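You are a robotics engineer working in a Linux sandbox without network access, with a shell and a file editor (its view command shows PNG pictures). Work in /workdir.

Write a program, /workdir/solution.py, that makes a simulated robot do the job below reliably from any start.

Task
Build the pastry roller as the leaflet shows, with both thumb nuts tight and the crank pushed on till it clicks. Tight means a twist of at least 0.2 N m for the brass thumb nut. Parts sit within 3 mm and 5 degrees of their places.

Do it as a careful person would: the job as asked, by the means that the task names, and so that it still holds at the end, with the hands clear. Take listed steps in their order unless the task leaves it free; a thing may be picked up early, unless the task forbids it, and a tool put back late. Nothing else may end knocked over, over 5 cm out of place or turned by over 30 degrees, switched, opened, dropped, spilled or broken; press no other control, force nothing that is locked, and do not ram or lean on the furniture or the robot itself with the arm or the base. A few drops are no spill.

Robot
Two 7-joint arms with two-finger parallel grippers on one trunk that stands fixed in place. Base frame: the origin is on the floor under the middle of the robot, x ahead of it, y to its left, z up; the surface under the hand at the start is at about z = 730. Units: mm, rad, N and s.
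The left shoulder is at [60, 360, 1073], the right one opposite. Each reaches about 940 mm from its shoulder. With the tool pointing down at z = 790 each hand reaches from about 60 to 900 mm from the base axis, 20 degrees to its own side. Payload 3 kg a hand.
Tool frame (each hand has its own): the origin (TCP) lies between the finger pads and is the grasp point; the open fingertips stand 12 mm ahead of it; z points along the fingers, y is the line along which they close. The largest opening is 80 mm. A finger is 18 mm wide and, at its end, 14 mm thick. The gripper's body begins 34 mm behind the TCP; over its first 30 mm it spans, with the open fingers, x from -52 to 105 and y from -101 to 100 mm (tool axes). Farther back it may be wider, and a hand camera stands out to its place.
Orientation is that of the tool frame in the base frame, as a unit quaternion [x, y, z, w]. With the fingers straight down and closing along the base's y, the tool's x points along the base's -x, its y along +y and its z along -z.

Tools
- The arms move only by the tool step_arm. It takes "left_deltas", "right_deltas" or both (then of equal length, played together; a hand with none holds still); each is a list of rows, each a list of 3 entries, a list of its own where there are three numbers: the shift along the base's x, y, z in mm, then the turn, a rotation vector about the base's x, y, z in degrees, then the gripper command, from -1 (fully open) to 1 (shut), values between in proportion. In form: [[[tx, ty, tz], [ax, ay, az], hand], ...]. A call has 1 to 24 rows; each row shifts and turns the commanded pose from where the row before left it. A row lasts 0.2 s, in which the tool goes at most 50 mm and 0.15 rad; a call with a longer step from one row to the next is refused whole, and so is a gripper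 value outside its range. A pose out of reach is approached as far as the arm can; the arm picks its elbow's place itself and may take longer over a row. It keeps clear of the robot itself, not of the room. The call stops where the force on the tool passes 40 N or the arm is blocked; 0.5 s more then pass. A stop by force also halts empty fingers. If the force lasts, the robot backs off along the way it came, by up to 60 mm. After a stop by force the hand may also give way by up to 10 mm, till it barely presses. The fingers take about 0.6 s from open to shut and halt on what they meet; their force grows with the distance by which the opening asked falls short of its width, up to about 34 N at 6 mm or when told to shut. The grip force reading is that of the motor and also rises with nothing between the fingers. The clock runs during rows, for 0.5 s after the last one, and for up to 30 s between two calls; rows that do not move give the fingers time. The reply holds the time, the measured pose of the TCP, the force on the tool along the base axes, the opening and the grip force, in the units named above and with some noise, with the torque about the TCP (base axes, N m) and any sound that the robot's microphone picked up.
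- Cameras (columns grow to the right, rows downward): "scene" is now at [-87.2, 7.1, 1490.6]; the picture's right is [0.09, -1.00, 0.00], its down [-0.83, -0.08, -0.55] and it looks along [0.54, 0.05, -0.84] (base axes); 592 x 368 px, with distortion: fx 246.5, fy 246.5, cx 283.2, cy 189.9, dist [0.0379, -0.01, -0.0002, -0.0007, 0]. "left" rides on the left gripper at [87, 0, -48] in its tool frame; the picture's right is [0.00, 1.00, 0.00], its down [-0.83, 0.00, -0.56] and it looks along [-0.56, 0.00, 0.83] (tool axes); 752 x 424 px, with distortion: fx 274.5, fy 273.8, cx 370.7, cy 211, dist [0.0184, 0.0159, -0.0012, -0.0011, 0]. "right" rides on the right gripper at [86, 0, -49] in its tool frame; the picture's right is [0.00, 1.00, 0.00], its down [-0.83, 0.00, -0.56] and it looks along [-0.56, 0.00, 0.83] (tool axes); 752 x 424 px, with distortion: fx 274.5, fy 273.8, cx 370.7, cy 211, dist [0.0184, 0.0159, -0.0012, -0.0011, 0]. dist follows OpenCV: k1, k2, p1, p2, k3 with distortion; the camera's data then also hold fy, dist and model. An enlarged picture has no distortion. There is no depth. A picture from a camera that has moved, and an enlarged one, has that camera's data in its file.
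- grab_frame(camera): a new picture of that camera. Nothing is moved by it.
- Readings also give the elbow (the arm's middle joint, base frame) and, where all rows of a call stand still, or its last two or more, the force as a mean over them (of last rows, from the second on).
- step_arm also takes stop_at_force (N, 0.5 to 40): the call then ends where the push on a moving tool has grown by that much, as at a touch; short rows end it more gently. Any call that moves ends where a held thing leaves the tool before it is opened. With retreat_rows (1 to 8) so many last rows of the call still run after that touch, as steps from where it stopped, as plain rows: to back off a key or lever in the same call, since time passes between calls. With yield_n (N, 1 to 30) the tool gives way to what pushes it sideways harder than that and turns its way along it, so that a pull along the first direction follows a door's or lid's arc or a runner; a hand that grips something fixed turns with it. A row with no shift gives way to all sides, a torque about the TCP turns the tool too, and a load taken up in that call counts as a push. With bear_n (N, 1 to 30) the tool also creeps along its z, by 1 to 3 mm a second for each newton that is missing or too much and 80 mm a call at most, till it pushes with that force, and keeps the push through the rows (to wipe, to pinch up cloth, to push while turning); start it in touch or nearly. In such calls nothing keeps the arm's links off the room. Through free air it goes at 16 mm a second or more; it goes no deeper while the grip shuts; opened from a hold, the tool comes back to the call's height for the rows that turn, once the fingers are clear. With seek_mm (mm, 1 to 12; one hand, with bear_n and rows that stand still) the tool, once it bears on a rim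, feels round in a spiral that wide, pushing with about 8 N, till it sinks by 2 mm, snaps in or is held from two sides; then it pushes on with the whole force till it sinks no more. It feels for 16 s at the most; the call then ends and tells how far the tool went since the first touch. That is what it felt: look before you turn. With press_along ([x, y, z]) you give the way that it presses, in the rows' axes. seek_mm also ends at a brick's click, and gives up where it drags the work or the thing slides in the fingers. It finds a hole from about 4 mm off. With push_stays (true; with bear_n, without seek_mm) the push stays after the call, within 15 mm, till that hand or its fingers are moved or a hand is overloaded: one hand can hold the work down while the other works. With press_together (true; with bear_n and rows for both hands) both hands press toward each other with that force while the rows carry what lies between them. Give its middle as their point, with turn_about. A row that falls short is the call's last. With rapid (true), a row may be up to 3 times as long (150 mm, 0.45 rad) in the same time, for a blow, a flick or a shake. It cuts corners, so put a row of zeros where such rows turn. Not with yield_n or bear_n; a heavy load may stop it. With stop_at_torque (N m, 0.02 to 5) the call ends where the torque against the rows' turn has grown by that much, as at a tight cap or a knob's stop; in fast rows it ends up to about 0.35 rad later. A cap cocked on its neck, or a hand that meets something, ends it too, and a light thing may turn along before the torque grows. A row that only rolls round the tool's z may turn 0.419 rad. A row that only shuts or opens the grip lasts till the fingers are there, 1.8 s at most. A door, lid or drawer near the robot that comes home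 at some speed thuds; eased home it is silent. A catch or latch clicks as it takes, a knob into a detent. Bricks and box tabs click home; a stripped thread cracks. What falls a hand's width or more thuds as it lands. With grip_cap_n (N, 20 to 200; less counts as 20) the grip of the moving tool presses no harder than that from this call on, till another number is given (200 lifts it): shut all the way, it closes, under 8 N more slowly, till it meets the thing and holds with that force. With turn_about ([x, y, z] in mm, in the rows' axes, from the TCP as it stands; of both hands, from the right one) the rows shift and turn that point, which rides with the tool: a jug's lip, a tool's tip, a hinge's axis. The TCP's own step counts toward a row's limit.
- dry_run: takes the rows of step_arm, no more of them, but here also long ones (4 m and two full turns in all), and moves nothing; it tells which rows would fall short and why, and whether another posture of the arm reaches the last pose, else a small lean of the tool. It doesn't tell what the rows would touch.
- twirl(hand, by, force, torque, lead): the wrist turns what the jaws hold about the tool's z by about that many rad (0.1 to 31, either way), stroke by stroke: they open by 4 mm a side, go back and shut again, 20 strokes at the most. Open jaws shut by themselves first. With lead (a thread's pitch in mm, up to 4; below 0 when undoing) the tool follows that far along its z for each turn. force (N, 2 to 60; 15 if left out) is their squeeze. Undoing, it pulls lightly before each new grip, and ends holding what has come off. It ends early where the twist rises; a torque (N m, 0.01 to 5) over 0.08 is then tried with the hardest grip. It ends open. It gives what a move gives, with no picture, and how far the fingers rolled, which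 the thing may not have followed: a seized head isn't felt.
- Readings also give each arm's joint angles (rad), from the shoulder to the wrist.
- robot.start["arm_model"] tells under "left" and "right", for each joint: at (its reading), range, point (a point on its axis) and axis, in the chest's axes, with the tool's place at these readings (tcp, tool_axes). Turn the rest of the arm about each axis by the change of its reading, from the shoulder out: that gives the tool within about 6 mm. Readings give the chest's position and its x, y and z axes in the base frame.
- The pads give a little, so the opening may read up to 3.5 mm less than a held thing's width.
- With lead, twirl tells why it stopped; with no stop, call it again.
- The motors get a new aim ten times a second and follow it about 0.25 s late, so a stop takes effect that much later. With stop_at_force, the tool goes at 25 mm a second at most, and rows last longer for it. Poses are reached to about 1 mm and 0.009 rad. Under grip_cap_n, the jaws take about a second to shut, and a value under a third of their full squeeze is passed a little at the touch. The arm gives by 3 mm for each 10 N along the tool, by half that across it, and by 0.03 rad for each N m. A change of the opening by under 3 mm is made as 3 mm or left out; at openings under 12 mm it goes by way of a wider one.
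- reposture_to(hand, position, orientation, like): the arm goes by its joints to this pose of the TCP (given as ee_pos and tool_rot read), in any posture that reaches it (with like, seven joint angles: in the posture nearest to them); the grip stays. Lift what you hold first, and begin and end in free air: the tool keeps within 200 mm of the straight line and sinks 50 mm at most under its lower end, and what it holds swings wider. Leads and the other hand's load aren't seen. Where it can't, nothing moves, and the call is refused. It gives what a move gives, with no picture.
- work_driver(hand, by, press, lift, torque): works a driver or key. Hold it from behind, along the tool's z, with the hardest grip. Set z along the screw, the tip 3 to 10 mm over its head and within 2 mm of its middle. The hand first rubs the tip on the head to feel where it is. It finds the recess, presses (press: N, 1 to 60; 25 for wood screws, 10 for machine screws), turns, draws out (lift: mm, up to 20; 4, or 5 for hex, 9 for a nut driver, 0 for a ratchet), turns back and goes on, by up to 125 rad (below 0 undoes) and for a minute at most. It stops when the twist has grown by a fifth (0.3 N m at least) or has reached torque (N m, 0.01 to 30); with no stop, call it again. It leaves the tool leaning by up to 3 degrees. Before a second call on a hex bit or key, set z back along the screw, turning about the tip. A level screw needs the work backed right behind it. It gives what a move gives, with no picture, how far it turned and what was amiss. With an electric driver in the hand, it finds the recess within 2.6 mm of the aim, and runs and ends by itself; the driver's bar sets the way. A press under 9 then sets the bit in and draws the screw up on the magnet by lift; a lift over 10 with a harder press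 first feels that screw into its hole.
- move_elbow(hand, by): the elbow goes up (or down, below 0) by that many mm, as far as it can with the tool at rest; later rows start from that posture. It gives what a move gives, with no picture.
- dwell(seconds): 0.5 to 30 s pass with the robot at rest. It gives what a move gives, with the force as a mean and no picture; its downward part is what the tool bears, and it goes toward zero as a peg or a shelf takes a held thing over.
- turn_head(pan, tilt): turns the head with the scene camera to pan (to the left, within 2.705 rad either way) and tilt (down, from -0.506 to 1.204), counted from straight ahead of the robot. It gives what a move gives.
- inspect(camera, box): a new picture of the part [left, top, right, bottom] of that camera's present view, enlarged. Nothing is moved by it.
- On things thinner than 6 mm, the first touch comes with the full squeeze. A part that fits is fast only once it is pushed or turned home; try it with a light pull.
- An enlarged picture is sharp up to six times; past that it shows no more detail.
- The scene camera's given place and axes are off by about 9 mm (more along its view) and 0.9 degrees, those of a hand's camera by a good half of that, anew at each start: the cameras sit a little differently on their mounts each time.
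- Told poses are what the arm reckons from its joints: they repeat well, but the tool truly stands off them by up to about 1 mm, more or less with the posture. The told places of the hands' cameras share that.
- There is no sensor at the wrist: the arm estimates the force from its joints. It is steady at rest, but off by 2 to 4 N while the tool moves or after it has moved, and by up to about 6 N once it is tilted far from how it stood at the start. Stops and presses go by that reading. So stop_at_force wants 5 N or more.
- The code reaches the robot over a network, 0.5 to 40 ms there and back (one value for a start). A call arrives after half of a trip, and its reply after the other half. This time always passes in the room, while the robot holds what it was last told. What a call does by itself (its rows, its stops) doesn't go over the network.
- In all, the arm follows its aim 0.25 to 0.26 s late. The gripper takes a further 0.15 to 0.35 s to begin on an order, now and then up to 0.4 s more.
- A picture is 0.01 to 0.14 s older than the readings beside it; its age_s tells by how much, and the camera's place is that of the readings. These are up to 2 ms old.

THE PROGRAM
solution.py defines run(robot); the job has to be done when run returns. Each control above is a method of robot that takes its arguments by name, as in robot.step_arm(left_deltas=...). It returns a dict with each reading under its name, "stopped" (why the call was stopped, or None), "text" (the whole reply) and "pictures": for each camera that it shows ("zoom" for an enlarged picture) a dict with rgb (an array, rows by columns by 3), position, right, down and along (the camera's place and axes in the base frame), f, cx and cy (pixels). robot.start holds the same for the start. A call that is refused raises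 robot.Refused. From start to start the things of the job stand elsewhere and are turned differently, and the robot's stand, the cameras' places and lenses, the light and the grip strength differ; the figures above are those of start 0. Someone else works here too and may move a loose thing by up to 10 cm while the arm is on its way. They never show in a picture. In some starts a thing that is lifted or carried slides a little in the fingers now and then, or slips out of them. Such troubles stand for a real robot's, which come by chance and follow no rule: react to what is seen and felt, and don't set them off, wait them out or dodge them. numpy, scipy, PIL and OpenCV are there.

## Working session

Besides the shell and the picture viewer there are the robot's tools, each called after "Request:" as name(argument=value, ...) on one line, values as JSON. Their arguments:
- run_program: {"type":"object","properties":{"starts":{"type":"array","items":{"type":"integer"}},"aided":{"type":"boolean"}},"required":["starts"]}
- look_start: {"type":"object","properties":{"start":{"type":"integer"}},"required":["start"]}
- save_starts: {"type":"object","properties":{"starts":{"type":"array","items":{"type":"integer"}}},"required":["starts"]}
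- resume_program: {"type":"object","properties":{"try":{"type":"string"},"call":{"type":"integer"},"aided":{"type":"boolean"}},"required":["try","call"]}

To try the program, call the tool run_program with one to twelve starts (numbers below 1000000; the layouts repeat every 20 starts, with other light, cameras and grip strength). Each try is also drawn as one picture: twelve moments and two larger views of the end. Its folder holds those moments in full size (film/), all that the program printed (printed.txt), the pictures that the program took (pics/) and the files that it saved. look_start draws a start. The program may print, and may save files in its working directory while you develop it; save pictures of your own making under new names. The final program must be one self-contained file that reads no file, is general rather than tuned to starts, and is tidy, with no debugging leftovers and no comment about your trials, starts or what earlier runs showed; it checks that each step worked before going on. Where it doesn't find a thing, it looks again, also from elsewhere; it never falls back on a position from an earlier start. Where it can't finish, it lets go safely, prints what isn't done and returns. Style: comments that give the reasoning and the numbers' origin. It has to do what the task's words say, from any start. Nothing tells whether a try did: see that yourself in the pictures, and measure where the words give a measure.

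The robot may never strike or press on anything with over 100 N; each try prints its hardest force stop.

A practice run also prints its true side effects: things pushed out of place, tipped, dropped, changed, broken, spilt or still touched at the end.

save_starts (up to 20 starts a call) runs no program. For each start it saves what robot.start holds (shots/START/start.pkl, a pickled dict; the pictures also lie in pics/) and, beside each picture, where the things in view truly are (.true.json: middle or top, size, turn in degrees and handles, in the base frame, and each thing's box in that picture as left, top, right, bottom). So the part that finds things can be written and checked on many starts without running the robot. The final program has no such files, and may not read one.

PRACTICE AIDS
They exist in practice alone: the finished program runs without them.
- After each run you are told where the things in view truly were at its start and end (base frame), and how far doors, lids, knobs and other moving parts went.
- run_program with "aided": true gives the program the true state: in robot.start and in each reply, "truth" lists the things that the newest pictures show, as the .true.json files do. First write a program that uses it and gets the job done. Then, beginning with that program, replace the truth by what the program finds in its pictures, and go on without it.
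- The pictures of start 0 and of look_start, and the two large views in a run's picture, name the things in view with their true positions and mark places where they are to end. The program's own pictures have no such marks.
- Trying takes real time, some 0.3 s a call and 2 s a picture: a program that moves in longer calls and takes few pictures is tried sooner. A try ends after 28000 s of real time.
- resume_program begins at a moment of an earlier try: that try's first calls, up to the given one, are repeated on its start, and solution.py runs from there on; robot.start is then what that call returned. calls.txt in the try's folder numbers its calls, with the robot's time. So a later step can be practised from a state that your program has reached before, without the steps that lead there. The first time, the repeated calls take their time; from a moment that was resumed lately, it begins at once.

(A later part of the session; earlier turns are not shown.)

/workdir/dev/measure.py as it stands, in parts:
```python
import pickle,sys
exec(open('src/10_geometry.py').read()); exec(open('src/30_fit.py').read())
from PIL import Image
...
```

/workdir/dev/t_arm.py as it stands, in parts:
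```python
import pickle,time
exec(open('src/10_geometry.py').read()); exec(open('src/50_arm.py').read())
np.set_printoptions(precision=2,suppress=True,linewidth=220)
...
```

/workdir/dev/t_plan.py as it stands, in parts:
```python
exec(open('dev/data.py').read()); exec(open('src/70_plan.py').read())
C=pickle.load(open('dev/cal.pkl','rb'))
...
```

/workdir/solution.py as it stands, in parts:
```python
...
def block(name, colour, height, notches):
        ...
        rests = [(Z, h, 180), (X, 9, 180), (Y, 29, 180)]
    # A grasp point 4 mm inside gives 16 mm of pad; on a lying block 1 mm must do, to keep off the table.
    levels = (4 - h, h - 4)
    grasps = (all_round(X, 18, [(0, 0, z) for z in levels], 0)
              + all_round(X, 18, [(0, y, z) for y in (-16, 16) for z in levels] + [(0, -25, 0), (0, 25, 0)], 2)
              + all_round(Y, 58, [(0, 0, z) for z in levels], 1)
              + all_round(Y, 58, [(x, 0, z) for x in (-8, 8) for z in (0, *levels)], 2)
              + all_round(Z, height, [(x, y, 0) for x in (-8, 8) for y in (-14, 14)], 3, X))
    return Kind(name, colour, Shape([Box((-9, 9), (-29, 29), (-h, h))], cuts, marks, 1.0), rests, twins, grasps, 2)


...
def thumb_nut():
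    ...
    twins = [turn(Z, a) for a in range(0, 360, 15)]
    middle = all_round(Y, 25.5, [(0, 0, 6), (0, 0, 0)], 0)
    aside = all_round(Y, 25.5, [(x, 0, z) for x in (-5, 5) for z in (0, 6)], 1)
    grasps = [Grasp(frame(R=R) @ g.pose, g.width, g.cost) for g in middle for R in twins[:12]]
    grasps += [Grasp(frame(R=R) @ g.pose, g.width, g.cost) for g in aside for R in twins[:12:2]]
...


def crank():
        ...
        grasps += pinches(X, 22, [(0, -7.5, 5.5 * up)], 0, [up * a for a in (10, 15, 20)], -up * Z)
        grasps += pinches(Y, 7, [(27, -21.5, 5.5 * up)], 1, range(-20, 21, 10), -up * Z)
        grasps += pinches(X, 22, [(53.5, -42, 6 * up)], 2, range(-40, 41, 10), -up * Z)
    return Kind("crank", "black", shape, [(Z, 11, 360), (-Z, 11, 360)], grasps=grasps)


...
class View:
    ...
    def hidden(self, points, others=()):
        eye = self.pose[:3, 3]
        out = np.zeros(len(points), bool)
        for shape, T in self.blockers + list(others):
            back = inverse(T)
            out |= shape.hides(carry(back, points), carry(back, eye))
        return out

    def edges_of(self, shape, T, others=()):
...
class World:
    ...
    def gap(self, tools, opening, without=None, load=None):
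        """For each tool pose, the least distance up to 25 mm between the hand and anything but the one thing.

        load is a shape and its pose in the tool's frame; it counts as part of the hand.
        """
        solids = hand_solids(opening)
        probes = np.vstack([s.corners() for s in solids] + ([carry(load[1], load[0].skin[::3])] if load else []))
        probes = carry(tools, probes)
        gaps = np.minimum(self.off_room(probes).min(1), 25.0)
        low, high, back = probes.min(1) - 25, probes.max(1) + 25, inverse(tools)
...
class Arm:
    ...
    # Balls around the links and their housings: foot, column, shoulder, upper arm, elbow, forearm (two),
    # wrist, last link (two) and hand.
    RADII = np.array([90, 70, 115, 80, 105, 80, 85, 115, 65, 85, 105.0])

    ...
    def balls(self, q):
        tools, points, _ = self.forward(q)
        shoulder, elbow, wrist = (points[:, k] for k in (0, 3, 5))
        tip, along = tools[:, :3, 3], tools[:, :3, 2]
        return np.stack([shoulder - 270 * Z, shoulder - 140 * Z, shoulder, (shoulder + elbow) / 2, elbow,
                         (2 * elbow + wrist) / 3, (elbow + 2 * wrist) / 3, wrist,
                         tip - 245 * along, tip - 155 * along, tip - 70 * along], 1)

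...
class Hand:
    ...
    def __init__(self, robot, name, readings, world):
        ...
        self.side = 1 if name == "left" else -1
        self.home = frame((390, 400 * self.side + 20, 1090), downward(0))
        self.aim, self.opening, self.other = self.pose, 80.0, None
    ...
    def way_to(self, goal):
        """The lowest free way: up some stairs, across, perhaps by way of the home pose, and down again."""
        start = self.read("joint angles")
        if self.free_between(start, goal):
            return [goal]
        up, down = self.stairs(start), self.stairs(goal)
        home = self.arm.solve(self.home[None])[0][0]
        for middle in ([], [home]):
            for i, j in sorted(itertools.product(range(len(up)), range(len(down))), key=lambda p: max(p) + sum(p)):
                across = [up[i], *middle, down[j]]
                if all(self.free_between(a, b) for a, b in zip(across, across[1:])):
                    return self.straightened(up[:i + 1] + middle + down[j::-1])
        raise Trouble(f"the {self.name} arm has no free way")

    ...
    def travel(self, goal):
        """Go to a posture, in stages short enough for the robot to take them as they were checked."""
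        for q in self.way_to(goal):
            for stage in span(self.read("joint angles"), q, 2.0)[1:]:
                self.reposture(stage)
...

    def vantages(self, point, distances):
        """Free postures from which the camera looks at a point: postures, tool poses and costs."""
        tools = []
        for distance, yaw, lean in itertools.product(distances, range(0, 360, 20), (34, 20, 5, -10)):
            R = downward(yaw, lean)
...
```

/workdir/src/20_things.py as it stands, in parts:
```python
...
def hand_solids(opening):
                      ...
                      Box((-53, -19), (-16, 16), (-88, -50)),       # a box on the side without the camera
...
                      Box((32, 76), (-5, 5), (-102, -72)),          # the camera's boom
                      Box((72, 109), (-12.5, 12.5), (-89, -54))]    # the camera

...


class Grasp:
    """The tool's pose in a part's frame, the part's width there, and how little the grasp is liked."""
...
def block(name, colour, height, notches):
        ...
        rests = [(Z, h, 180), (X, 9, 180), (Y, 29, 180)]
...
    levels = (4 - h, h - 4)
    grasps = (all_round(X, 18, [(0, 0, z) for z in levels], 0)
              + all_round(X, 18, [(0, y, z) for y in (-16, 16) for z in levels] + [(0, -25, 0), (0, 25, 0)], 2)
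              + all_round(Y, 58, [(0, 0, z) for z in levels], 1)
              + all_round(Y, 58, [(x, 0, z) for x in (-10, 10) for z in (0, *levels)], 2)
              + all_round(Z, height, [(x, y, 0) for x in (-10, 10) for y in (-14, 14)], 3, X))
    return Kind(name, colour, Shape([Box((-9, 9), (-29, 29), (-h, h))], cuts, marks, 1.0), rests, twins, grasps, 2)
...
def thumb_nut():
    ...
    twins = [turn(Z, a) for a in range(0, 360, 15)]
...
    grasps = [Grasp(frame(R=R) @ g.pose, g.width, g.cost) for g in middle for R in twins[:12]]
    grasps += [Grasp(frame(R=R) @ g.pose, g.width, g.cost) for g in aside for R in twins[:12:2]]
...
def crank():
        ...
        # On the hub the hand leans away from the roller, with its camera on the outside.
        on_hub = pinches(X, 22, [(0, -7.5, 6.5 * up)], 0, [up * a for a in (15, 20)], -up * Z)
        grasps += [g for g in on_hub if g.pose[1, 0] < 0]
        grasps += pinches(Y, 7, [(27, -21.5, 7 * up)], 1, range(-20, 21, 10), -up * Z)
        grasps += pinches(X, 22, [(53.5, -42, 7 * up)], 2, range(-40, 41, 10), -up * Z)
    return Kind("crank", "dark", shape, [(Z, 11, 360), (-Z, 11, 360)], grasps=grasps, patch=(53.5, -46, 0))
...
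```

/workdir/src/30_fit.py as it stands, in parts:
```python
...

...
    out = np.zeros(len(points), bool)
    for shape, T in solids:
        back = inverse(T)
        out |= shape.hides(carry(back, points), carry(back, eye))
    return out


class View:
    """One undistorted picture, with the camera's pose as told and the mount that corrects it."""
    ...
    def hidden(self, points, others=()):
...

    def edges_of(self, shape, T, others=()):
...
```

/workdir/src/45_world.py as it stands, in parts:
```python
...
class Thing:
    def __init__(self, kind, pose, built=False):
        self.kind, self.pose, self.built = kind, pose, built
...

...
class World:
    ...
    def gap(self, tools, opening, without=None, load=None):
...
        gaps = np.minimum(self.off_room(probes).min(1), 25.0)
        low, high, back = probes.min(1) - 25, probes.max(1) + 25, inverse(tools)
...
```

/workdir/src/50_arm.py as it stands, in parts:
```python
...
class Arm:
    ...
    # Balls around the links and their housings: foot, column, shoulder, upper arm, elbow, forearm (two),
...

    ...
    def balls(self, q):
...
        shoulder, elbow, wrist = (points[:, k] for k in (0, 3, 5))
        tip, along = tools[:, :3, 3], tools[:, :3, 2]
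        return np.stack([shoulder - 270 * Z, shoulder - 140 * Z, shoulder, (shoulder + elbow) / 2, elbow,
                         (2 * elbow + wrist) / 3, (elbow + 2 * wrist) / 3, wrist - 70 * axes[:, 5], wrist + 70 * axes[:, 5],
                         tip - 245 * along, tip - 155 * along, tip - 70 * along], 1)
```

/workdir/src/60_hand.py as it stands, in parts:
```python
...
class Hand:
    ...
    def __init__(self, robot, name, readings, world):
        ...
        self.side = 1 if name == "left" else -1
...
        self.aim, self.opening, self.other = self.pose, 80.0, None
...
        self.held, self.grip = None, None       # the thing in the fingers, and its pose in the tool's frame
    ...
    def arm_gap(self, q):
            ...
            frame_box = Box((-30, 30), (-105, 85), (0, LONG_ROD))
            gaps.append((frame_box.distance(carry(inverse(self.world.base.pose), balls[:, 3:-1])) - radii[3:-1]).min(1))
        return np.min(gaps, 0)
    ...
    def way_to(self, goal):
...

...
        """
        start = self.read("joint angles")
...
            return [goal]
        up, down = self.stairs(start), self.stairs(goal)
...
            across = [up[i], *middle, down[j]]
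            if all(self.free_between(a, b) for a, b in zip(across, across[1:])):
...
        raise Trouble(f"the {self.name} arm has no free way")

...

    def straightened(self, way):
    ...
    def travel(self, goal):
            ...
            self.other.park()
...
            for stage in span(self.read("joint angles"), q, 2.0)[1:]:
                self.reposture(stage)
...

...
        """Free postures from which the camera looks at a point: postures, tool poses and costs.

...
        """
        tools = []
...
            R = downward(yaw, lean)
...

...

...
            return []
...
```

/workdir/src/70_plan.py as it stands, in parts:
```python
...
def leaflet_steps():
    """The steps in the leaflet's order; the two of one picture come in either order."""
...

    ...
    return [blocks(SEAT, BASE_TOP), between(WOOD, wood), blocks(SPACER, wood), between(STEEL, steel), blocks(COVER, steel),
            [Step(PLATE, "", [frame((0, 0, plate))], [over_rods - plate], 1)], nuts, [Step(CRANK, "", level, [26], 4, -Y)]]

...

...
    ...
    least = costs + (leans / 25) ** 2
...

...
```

```bash
cd /workdir; export OMP_NUM_THREADS=1; python - <<'E'
def sub(p,a,b):
    s=open(p).read(); assert s.count(a)==1,(p,a,s.count(a)); open(p,'w').write(s.replace(a,b))
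p='src/50_arm.py'
sub(p,'''    # wrist, last link (two) and hand.
    RADII = np.array([90, 70, 115, 80, 105, 80, 85, 115, 65, 85, 105.0])''','''    # wrist (two, side by side), last link (two) and hand.
    RADII = np.array([90, 70, 115, 80, 105, 80, 85, 62, 62, 60, 60, 105.0])''')
sub(p,"tools, points, _ = self.forward(q)\n        shoulder","tools, points, axes = self.forward(q)\n        shoulder")
sub(p,"(elbow + 2 * wrist) / 3, wrist,\n","(elbow + 2 * wrist) / 3, wrist - 70 * axes[:, 5], wrist + 70 * axes[:, 5],\n")
p='src/60_hand.py'
sub(p,"balls[:, 3:-2])) - radii[3:-2])","balls[:, 3:-1])) - radii[3:-1])")
sub(p,"400 * self.side + 20, 1090","400 * self.side + 20, 1200")
p='src/20_things.py'
sub(p,"                      Box((32, 76), (-5, 5)","                      Box((-88, -32), (-30, 30), (-160, -105)),     # the last link's handle, over that box\n                      Box((32, 76), (-5, 5)")
sub(p,"""    # A grasp point 4 mm inside gives 16 mm of pad; on a lying block 1 mm must do, to keep off the table.
    levels = (4 - h, h - 4)
    grasps = (all_round(X, 18, [(0, 0, z) for z in levels], 0)
""","""    # A grasp point 4 mm inside gives 16 mm of pad; one 1 mm outside keeps a leaning finger off the table.
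    levels = (4 - h, h - 4)
    grasps = (all_round(X, 18, [(0, 0, z) for z in levels], 0)
""")
sub(p,"[(x, 0, z) for x in (-8, 8) for z in (0, *levels)]","[(x, 0, z) for x in (-10, 10) for z in (0, *levels)]")
sub(p,"[(x, y, 0) for x in (-8, 8) for y in (-14, 14)]","[(x, y, 0) for x in (-10, 10) for y in (-14, 14)]")
sub(p,"""    middle = all_round(Y, 25.5, [(0, 0, 6), (0, 0, 0)], 0)
    aside = all_round(Y, 25.5, [(x, 0, z) for x in (-5, 5) for z in (0, 6)], 1)
""","""    middle = all_round(Y, 25.5, [(0, 0, 8.5)], 0) + pinches(Y, 25.5, [(0, 0, 12)], 1, range(-30, 31, 10))
    aside = all_round(Y, 25.5, [(x, 0, z) for x in (-6, 6) for z in (3, 8.5)] + [(0, 0, -8)], 1)
    aside += [g for g in all_round(Z, 20, [(-6, 0, 0), (6, 0, 0)], 2, X) if abs(g.pose[0, 2]) > 0.9]
""")
sub(p,"[(0, -8, 5.5 * up)], 0, [up * a for a in (10, 15, 20)]","[(0, -7.5, 6.5 * up)], 0, [up * a for a in (15, 20)]")
sub(p,"(27, -21.5, 5.5 * up)","(27, -21.5, 7 * up)")
sub(p,"(53.5, -42, 6 * up)","(53.5, -42, 7 * up)")
p='src/70_plan.py'
sub(p,'level, [26], 2, -Y)','level, [26], 4, -Y)')
E
(python dev/t_plan.py 0 1 2 3 4 5 6 7 8 9 > /tmp/p1.txt &  python dev/t_plan.py 10 11 12 13 14 15 16 17 18 19 >/tmp/p2.txt; wait); cat /tmp/p1.txt /tmp/p2.txt | sed -E 's/[a-z]+( p)?:[lr][0-9]+\/[0-9]{1,2}>[0-9]{1,2}\([1-4]\) /./g'
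```

```text
0 ...........ASIDE crank:l7/0 [ 462. -223.] up0 .31s
1 ............23s
2 ............40s
3 ...........crank:r22/10>20(5) 21s
4 ..........thumb:l26/30>30(5) ASIDE crank:l7/12 [ 385. -275.] up0 crank:r22/15>15(5) 30s
5 ............20s
6 ...........ASIDE crank:l7/0 [ 387. -273.] up10 crank:r22/15>15(5) 30s
7 ......black:r58/20>20(5) black:r18/30>30(5) ...ASIDE crank:r7/20 [ 469. -325.] up0 .39s
8 ...........crank:r22/15>15(5) 25s
9 .......black:r18/20>20(5) ..ASIDE thumb:r26/0 [ 493. -145.] up180 ASIDE thumb:r26/0 [ 493. -145.] up180 ASIDE thumb:r26/0 [ 493. -145.] up180 ASIDE thumb:r26/0 [ 493. -145.] up180 ASIDE thumb:r26/0 [ 493. -145.] up180 !!STUCK .23s
10 ..........ASIDE thumb:l20/0 [ 495. -154.] up90 thumb:r26/50>40(10) .20s
11 .bronz:l58/0>0(5) ..........19s
12 .......black:l58/40>50(13) ...ASIDE crank:l7/0 [ 468. -225.] up0 .24s
13 ............26s
14 ...........ASIDE crank:r22/10 [ 470. -318.] up10 .22s
15 ............35s
16 ...........crank:r22/15>15(5) 21s
17 .bronz:l18/20>20(5) .........ASIDE crank:r7/20 [ 463. -339.] up0 .29s
18 ..........thumb:r26/40>50(10) crank:r22/15>15(5) 17s
19 .ASIDE bronz:r58/10 [456. -13.] up90 bronz:l58/40>50(11) ......!!no hand can get at the top plate 11s
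```

```bash
cd /workdir; export OMP_NUM_THREADS=1; cat > dev/ed.py <<'E'
def sub(p,a,b):
    p='/workdir/src/'+p if not p.startswith(('/','dev')) else p
    s=open(p).read(); assert s.count(a)==1,(p,a,s.count(a)); open(p,'w').write(s.replace(a,b))
E
grep -n "handle, over" src/20_things.py; grep -n "1200" src/60_hand.py; python - <<'E'
exec(open('dev/ed.py').read())
p='70_plan.py'
sub(p,'''        if carry(lie @ grasps[k].pose, corners)[:, 2].min() > Hand.ROOM and len(options) < 12:
            options.append((cost - counted, k, lie))
''','''        # Where the fingertips would touch down first, the thing is let go up to 5 mm over the board.
        drop = max(0, Hand.ROOM + 0.2 - carry(lie @ grasps[k].pose, corners)[:, 2].min())
        if drop < 5 and len(options) < 12:
            options.append((cost - counted + drop / 3, k, shifted(lie, drop * Z)))
''')
sub(p,"upset / 10 + abs(tilt) / 10","upset / 7 + abs(tilt) / 10")
sub(p,'''def cheapest(hand, tools, costs, openings, stages, without=None):''','''def cheapest(hand, tools, costs, openings, stages, without=None, most_lean=Hand.LEAN):''')
sub(p,"if leans[k] < Hand.LEAN]","if leans[k] < most_lean]")
sub(p,'''    k, q, cost = cheapest(hand, tools.reshape(-1, 4, 4), np.repeat(costs, n), openings, lambda T: step.stages(T, world), without)
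''','''    # A hand that leans by more than 35 degrees has its camera too low or too steep to line the part up.
    k, q, cost = cheapest(hand, tools.reshape(-1, 4, 4), np.repeat(costs, n), openings,
                          lambda T: step.stages(T, world), without, 35)
''')
sub(p,"over_rods = LONG_ROD + 8","over_rods = LONG_ROD + 13")
p='60_hand.py'
sub(p,'''        """The lowest free way: up some stairs, across, perhaps by way of the home pose, and down again."""
        start = self.read("joint angles")
        if self.free_between(start, goal):
            return [goal]
        up, down = self.stairs(start), self.stairs(goal)
        for middle in ([], [self.home]):
            for i, j in sorted(itertools.product(range(len(up)), range(len(down))), key=lambda p: max(p) + sum(p)):
                across = [up[i], *middle, down[j]]
                if all(self.free_between(a, b) for a, b in zip(across, across[1:])):
                    return self.straightened(up[:i + 1] + middle + down[j::-1])
        raise Trouble(f"the {self.name} arm has no free way")
''','''        """A free way: up some stairs, across, perhaps by way of the home pose, and down again.

        It crosses as low as it can, but over the rods' height, in case a thing has been moved meanwhile.
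        """
        start = self.read("joint angles")
        tools = self.arm.forward(np.array([start, goal]))[0]
        near = np.linalg.norm((tools[0] - tools[1])[:2, 3]) < 30 and np.abs(start - goal).max() < 0.4
        if (near or self.is_high(start) and self.is_high(goal)) and self.free_between(start, goal):
            return [goal]
        up, down = self.stairs(start), self.stairs(goal)
        low = [[0 if self.is_high(q) else 30 - 4 * k for k, q in enumerate(stairs)] for stairs in (up, down)]
        pairs = sorted(itertools.product(range(len(up)), range(len(down))), key=lambda p: low[0][p[0]] + low[1][p[1]] + sum(p))
        for middle, (i, j) in itertools.product(([], [self.home]), pairs):
            across = [up[i], *middle, down[j]]
            if all(self.free_between(a, b) for a, b in zip(across, across[1:])):
                return self.straightened(up[:i + 1]) + across[1:] + self.straightened(down[j::-1])
        raise Trouble(f"the {self.name} arm has no free way")

    def is_high(self, q):
        lowest = carry(self.arm.forward(q[None])[0][0], hand_probes(self.opening, self.load))[:, 2].min()
        return lowest > BOARD_TOP + LONG_ROD + 5
''')
sub(p,'''        for q in self.way_to(goal):
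            for stage''','''        # Till the furniture is found, the hands stay over the leaflet's top.
        for q in self.way_to(goal) if self.world.leaflet is not None else [goal]:
            for stage''')
sub(p,"self.stays = True                       # if not, it goes home whenever the other hand travels","self.stays = False                      # if not, it goes home whenever the other hand travels")
sub(p,'''    def vantages(self, point, distances):
        """Free postures from which the camera looks at a point: postures, tool poses and costs."""
        tools = []
        for distance, yaw, lean in itertools.product(distances, range(0, 360, 20), (34, 20, 5, -10)):''','''    def vantages(self, point, distances, leans):
        """Free postures from which the camera looks at a point: postures, tool poses and costs.

        With a lean of 34 degrees the camera looks straight down.
        """
        tools = []
        for distance, yaw, lean in itertools.product(distances, range(0, 360, 20), leans):''')
open('src/60_hand.py','a').write('''
    def views_of(self, points, count, distances=(190,), leans=(10, -5), apart=1.5, without=None):
        """Pictures of the points from that many sides; apart is how unlike they need be, with 1.5 for 65 degrees."""
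        centre, some = points.mean(0), points[::1 + len(points) // 40]
        q, tools, cost = self.vantages(centre, distances, leans)
        if len(q) < count:
            raise Trouble(f"the {self.name} camera can't get there")
        for k, eye in enumerate((tools @ self.camera)[:, :3, 3]):
            cost[k] += 8 * hidden_by(self.world.solids(without), some, eye).mean()
        cost += 0.3 * np.abs(q - self.read("joint angles")).sum(1)
        keys = np.column_stack([tools[:, :3, :3].reshape(-1, 9), np.linalg.norm(tools[:, :3, 3] - centre, axis=1) / 100])
        chosen, views = [cost.argmin()], []
        while len(chosen) < count:
            unlike = np.linalg.norm(keys[:, None] - keys[chosen], axis=2).min(1)
            chosen.append(np.where(unlike > 0, np.minimum(unlike, apart) - 0.3 * cost, -np.inf).argmax())
        while chosen:
            self.travel(q[chosen.pop(np.abs(q[chosen] - self.read("joint angles")).sum(1).argmin())])
            views.append(self.picture(points))
        return views

    def view_down(self, point, distance, half_sides):
        """A picture from as nearly straight above as can be, its long side across the robot."""
        q, tools, cost = self.vantages(point, (distance,), (34, 20, 5, -10))
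        if not len(q):
            return []
        cameras = tools @ self.camera
        cost += 20 * cameras[:, 2, 2] + 3 * np.abs(cameras[:, 0, 0]) + 0.3 * np.abs(q - self.read("joint angles")).sum(1)
        self.travel(q[cost.argmin()])
        return [self.picture(point + np.array([(a, b, 0) for a in (-1, 1) for b in (-1, 1)]) * (*half_sides, 0))]
''')
p='30_fit.py'
sub(p,'''        eye = self.pose[:3, 3]
        out = np.zeros(len(points), bool)
        for shape, T in self.blockers + list(others):
            back = inverse(T)
            out |= shape.hides(carry(back, points), carry(back, eye))
        return out
''','''        return hidden_by(self.blockers + list(others), points, self.pose[:3, 3])
''')
sub(p,'''class View:''','''def hidden_by(solids, points, eye):
    out = np.zeros(len(points), bool)
    for shape, T in solids:
        back = inverse(T)
        out |= shape.hides(carry(back, points), carry(back, eye))
    return out


class View:''')
p='45_world.py'
sub(p,'''        solids = hand_solids(opening)
        probes = np.vstack([s.corners() for s in solids] + ([carry(load[1], load[0].skin[::3])] if load else []))
        probes = carry(tools, probes)
''','''        solids, probes = hand_solids(opening), carry(tools, hand_probes(opening, load))
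''')
sub(p,'''        """For each tool pose, the least distance up to 25 mm between the hand and anything but the one thing.

        load is a shape and its pose in the tool's frame; it counts as part of the hand.
        """''','''        """For each tool pose, the least distance up to 25 mm between the hand or its load and anything but the one thing."""''')
sub(p,"self.kind, self.pose, self.built = kind, pose, built","self.kind, self.pose, self.built = kind, pose, built\n        self.examined = False       # whether its pose comes from a close look")
p='20_things.py'
sub(p,'''class Grasp:''','''def hand_probes(opening, load=None):
    """The hand's outermost points, and those of its load: a shape and its pose in the tool's frame."""
    return np.vstack([s.corners() for s in hand_solids(opening)] + ([carry(load[1], load[0].skin[::3])] if load else []))


class Grasp:''')
sub('70_plan.py',"        corners = np.vstack([s.corners() for s in hand_solids(grasps[k].width + 12)])\n","        corners = hand_probes(grasps[k].width + 12)\n")
E
python dev/t_plan.py 9 10 12 18 19| sed -E 's/[a-z]+( p)?:[lr][0-9]+\/[0-9]{1,2}>[0-9]{1,2}\([1-4]\) /./g'; sed -n 1,200p runs/013_start0/solution.py | sed -n '/def run/,$p' | cut -c1-220 | head -60
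```

```text
15:                      Box((-88, -32), (-30, 30), (-160, -105)),     # the last link's handle, over that box
16:        self.home = self.arm.solve(frame((390, 400 * self.side + 20, 1200), downward(0))[None])[0][0]
9 .......black:r18/20>20(5) ..ASIDE thumb:r26/30 [ 493. -145.] up100 ASIDE thumb:l26/50 [ 493. -145.] up10 ..23s
10 ..........ASIDE thumb:l20/0 [ 495. -154.] up90 ASIDE thumb:r26/50 [ 495. -154.] up10 ..28s
12 .......ASIDE black:l58/30 [ 501. -180.] up10 ....ASIDE crank:l7/0 [ 468. -225.] up0 .27s
18 ..........ASIDE thumb:r26/30 [ 490. -165.] up10 .crank:r22/15>15(5) 24s
19 .ASIDE bronz:r58/10 [456. -13.] up90 ASIDE bronz:r58/20 [456. -13.] up10 .......!!no hand can get at the top plate 15s
def run(robot):
    b=B(robot); h='right'; b.grip[h]=0.0; b.grip['left']=1
    R=O(90,-15)
    p=np.array([294.4,-264.8,754.5])
    b.move(h,p+[20,0,50],R); b.move(h,p+[0,0,30],R); b.move(h,p,R,step=10);  grip(b,h,0); b.move(h,p+[0,0,50],R); say('up',b.last,h); b.zoom(h,1.5,(370,280),tag='held')
    if b.last[h+'_width']<10: return
    x=424.5; y=-46-0.9-6; z=828.5
    b.move(h,[x,y-40,850],R); say('mid',b.last,h); b.move(h,[x,y-8,z],R); b.zoom(h,1.5,(370,280),tag='hover')
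    if b.last[h+'_width']<10: return
    L=O(-90,-20)
    b.move('left',[425,250,950],L); b.move('left',[425,170,830],L); b.move('left',[425,140,830],L,step=2,stop_at_force=6)
    b.move(h,[x,y+12,z],R)
    for k in range(20):
        b.last=robot.step_arm(right_deltas=[[[0,1,0],[0,0,0],1]]); print(b.last['right_ee_pos'],b.last['right_ft_force'],b.last['left_ft_force'],b.last.get('heard'))
        if abs(b.last[h+'_ft_force'][1])>34 or b.last.get('heard') or b.last['stopped']: break
    for k in range(6):
        b.last=robot.step_arm(right_deltas=[[[0,-2,0],[0,0,0],1]]); print('back',b.last['right_ee_pos'],b.last['right_ft_force'],b.last['left_ft_force'],b.last.get('heard'))
        if b.last[h+'_ft_force'][1]>6: break
    b.move('left',[425,200,860],L)
    grip(b,h,40); b.zoom(h,1,tag='rel'); b.last=robot.dwell(seconds=3); b.zoom(h,1,tag='rel'); b.move(h,[x,-50,880],R); b.move(h,[x,-120,900],R); b.last=robot.dwell(seconds=3); say('dw',b.last,h); b.zoom(h,1,tag='rel')
    b.save()
```

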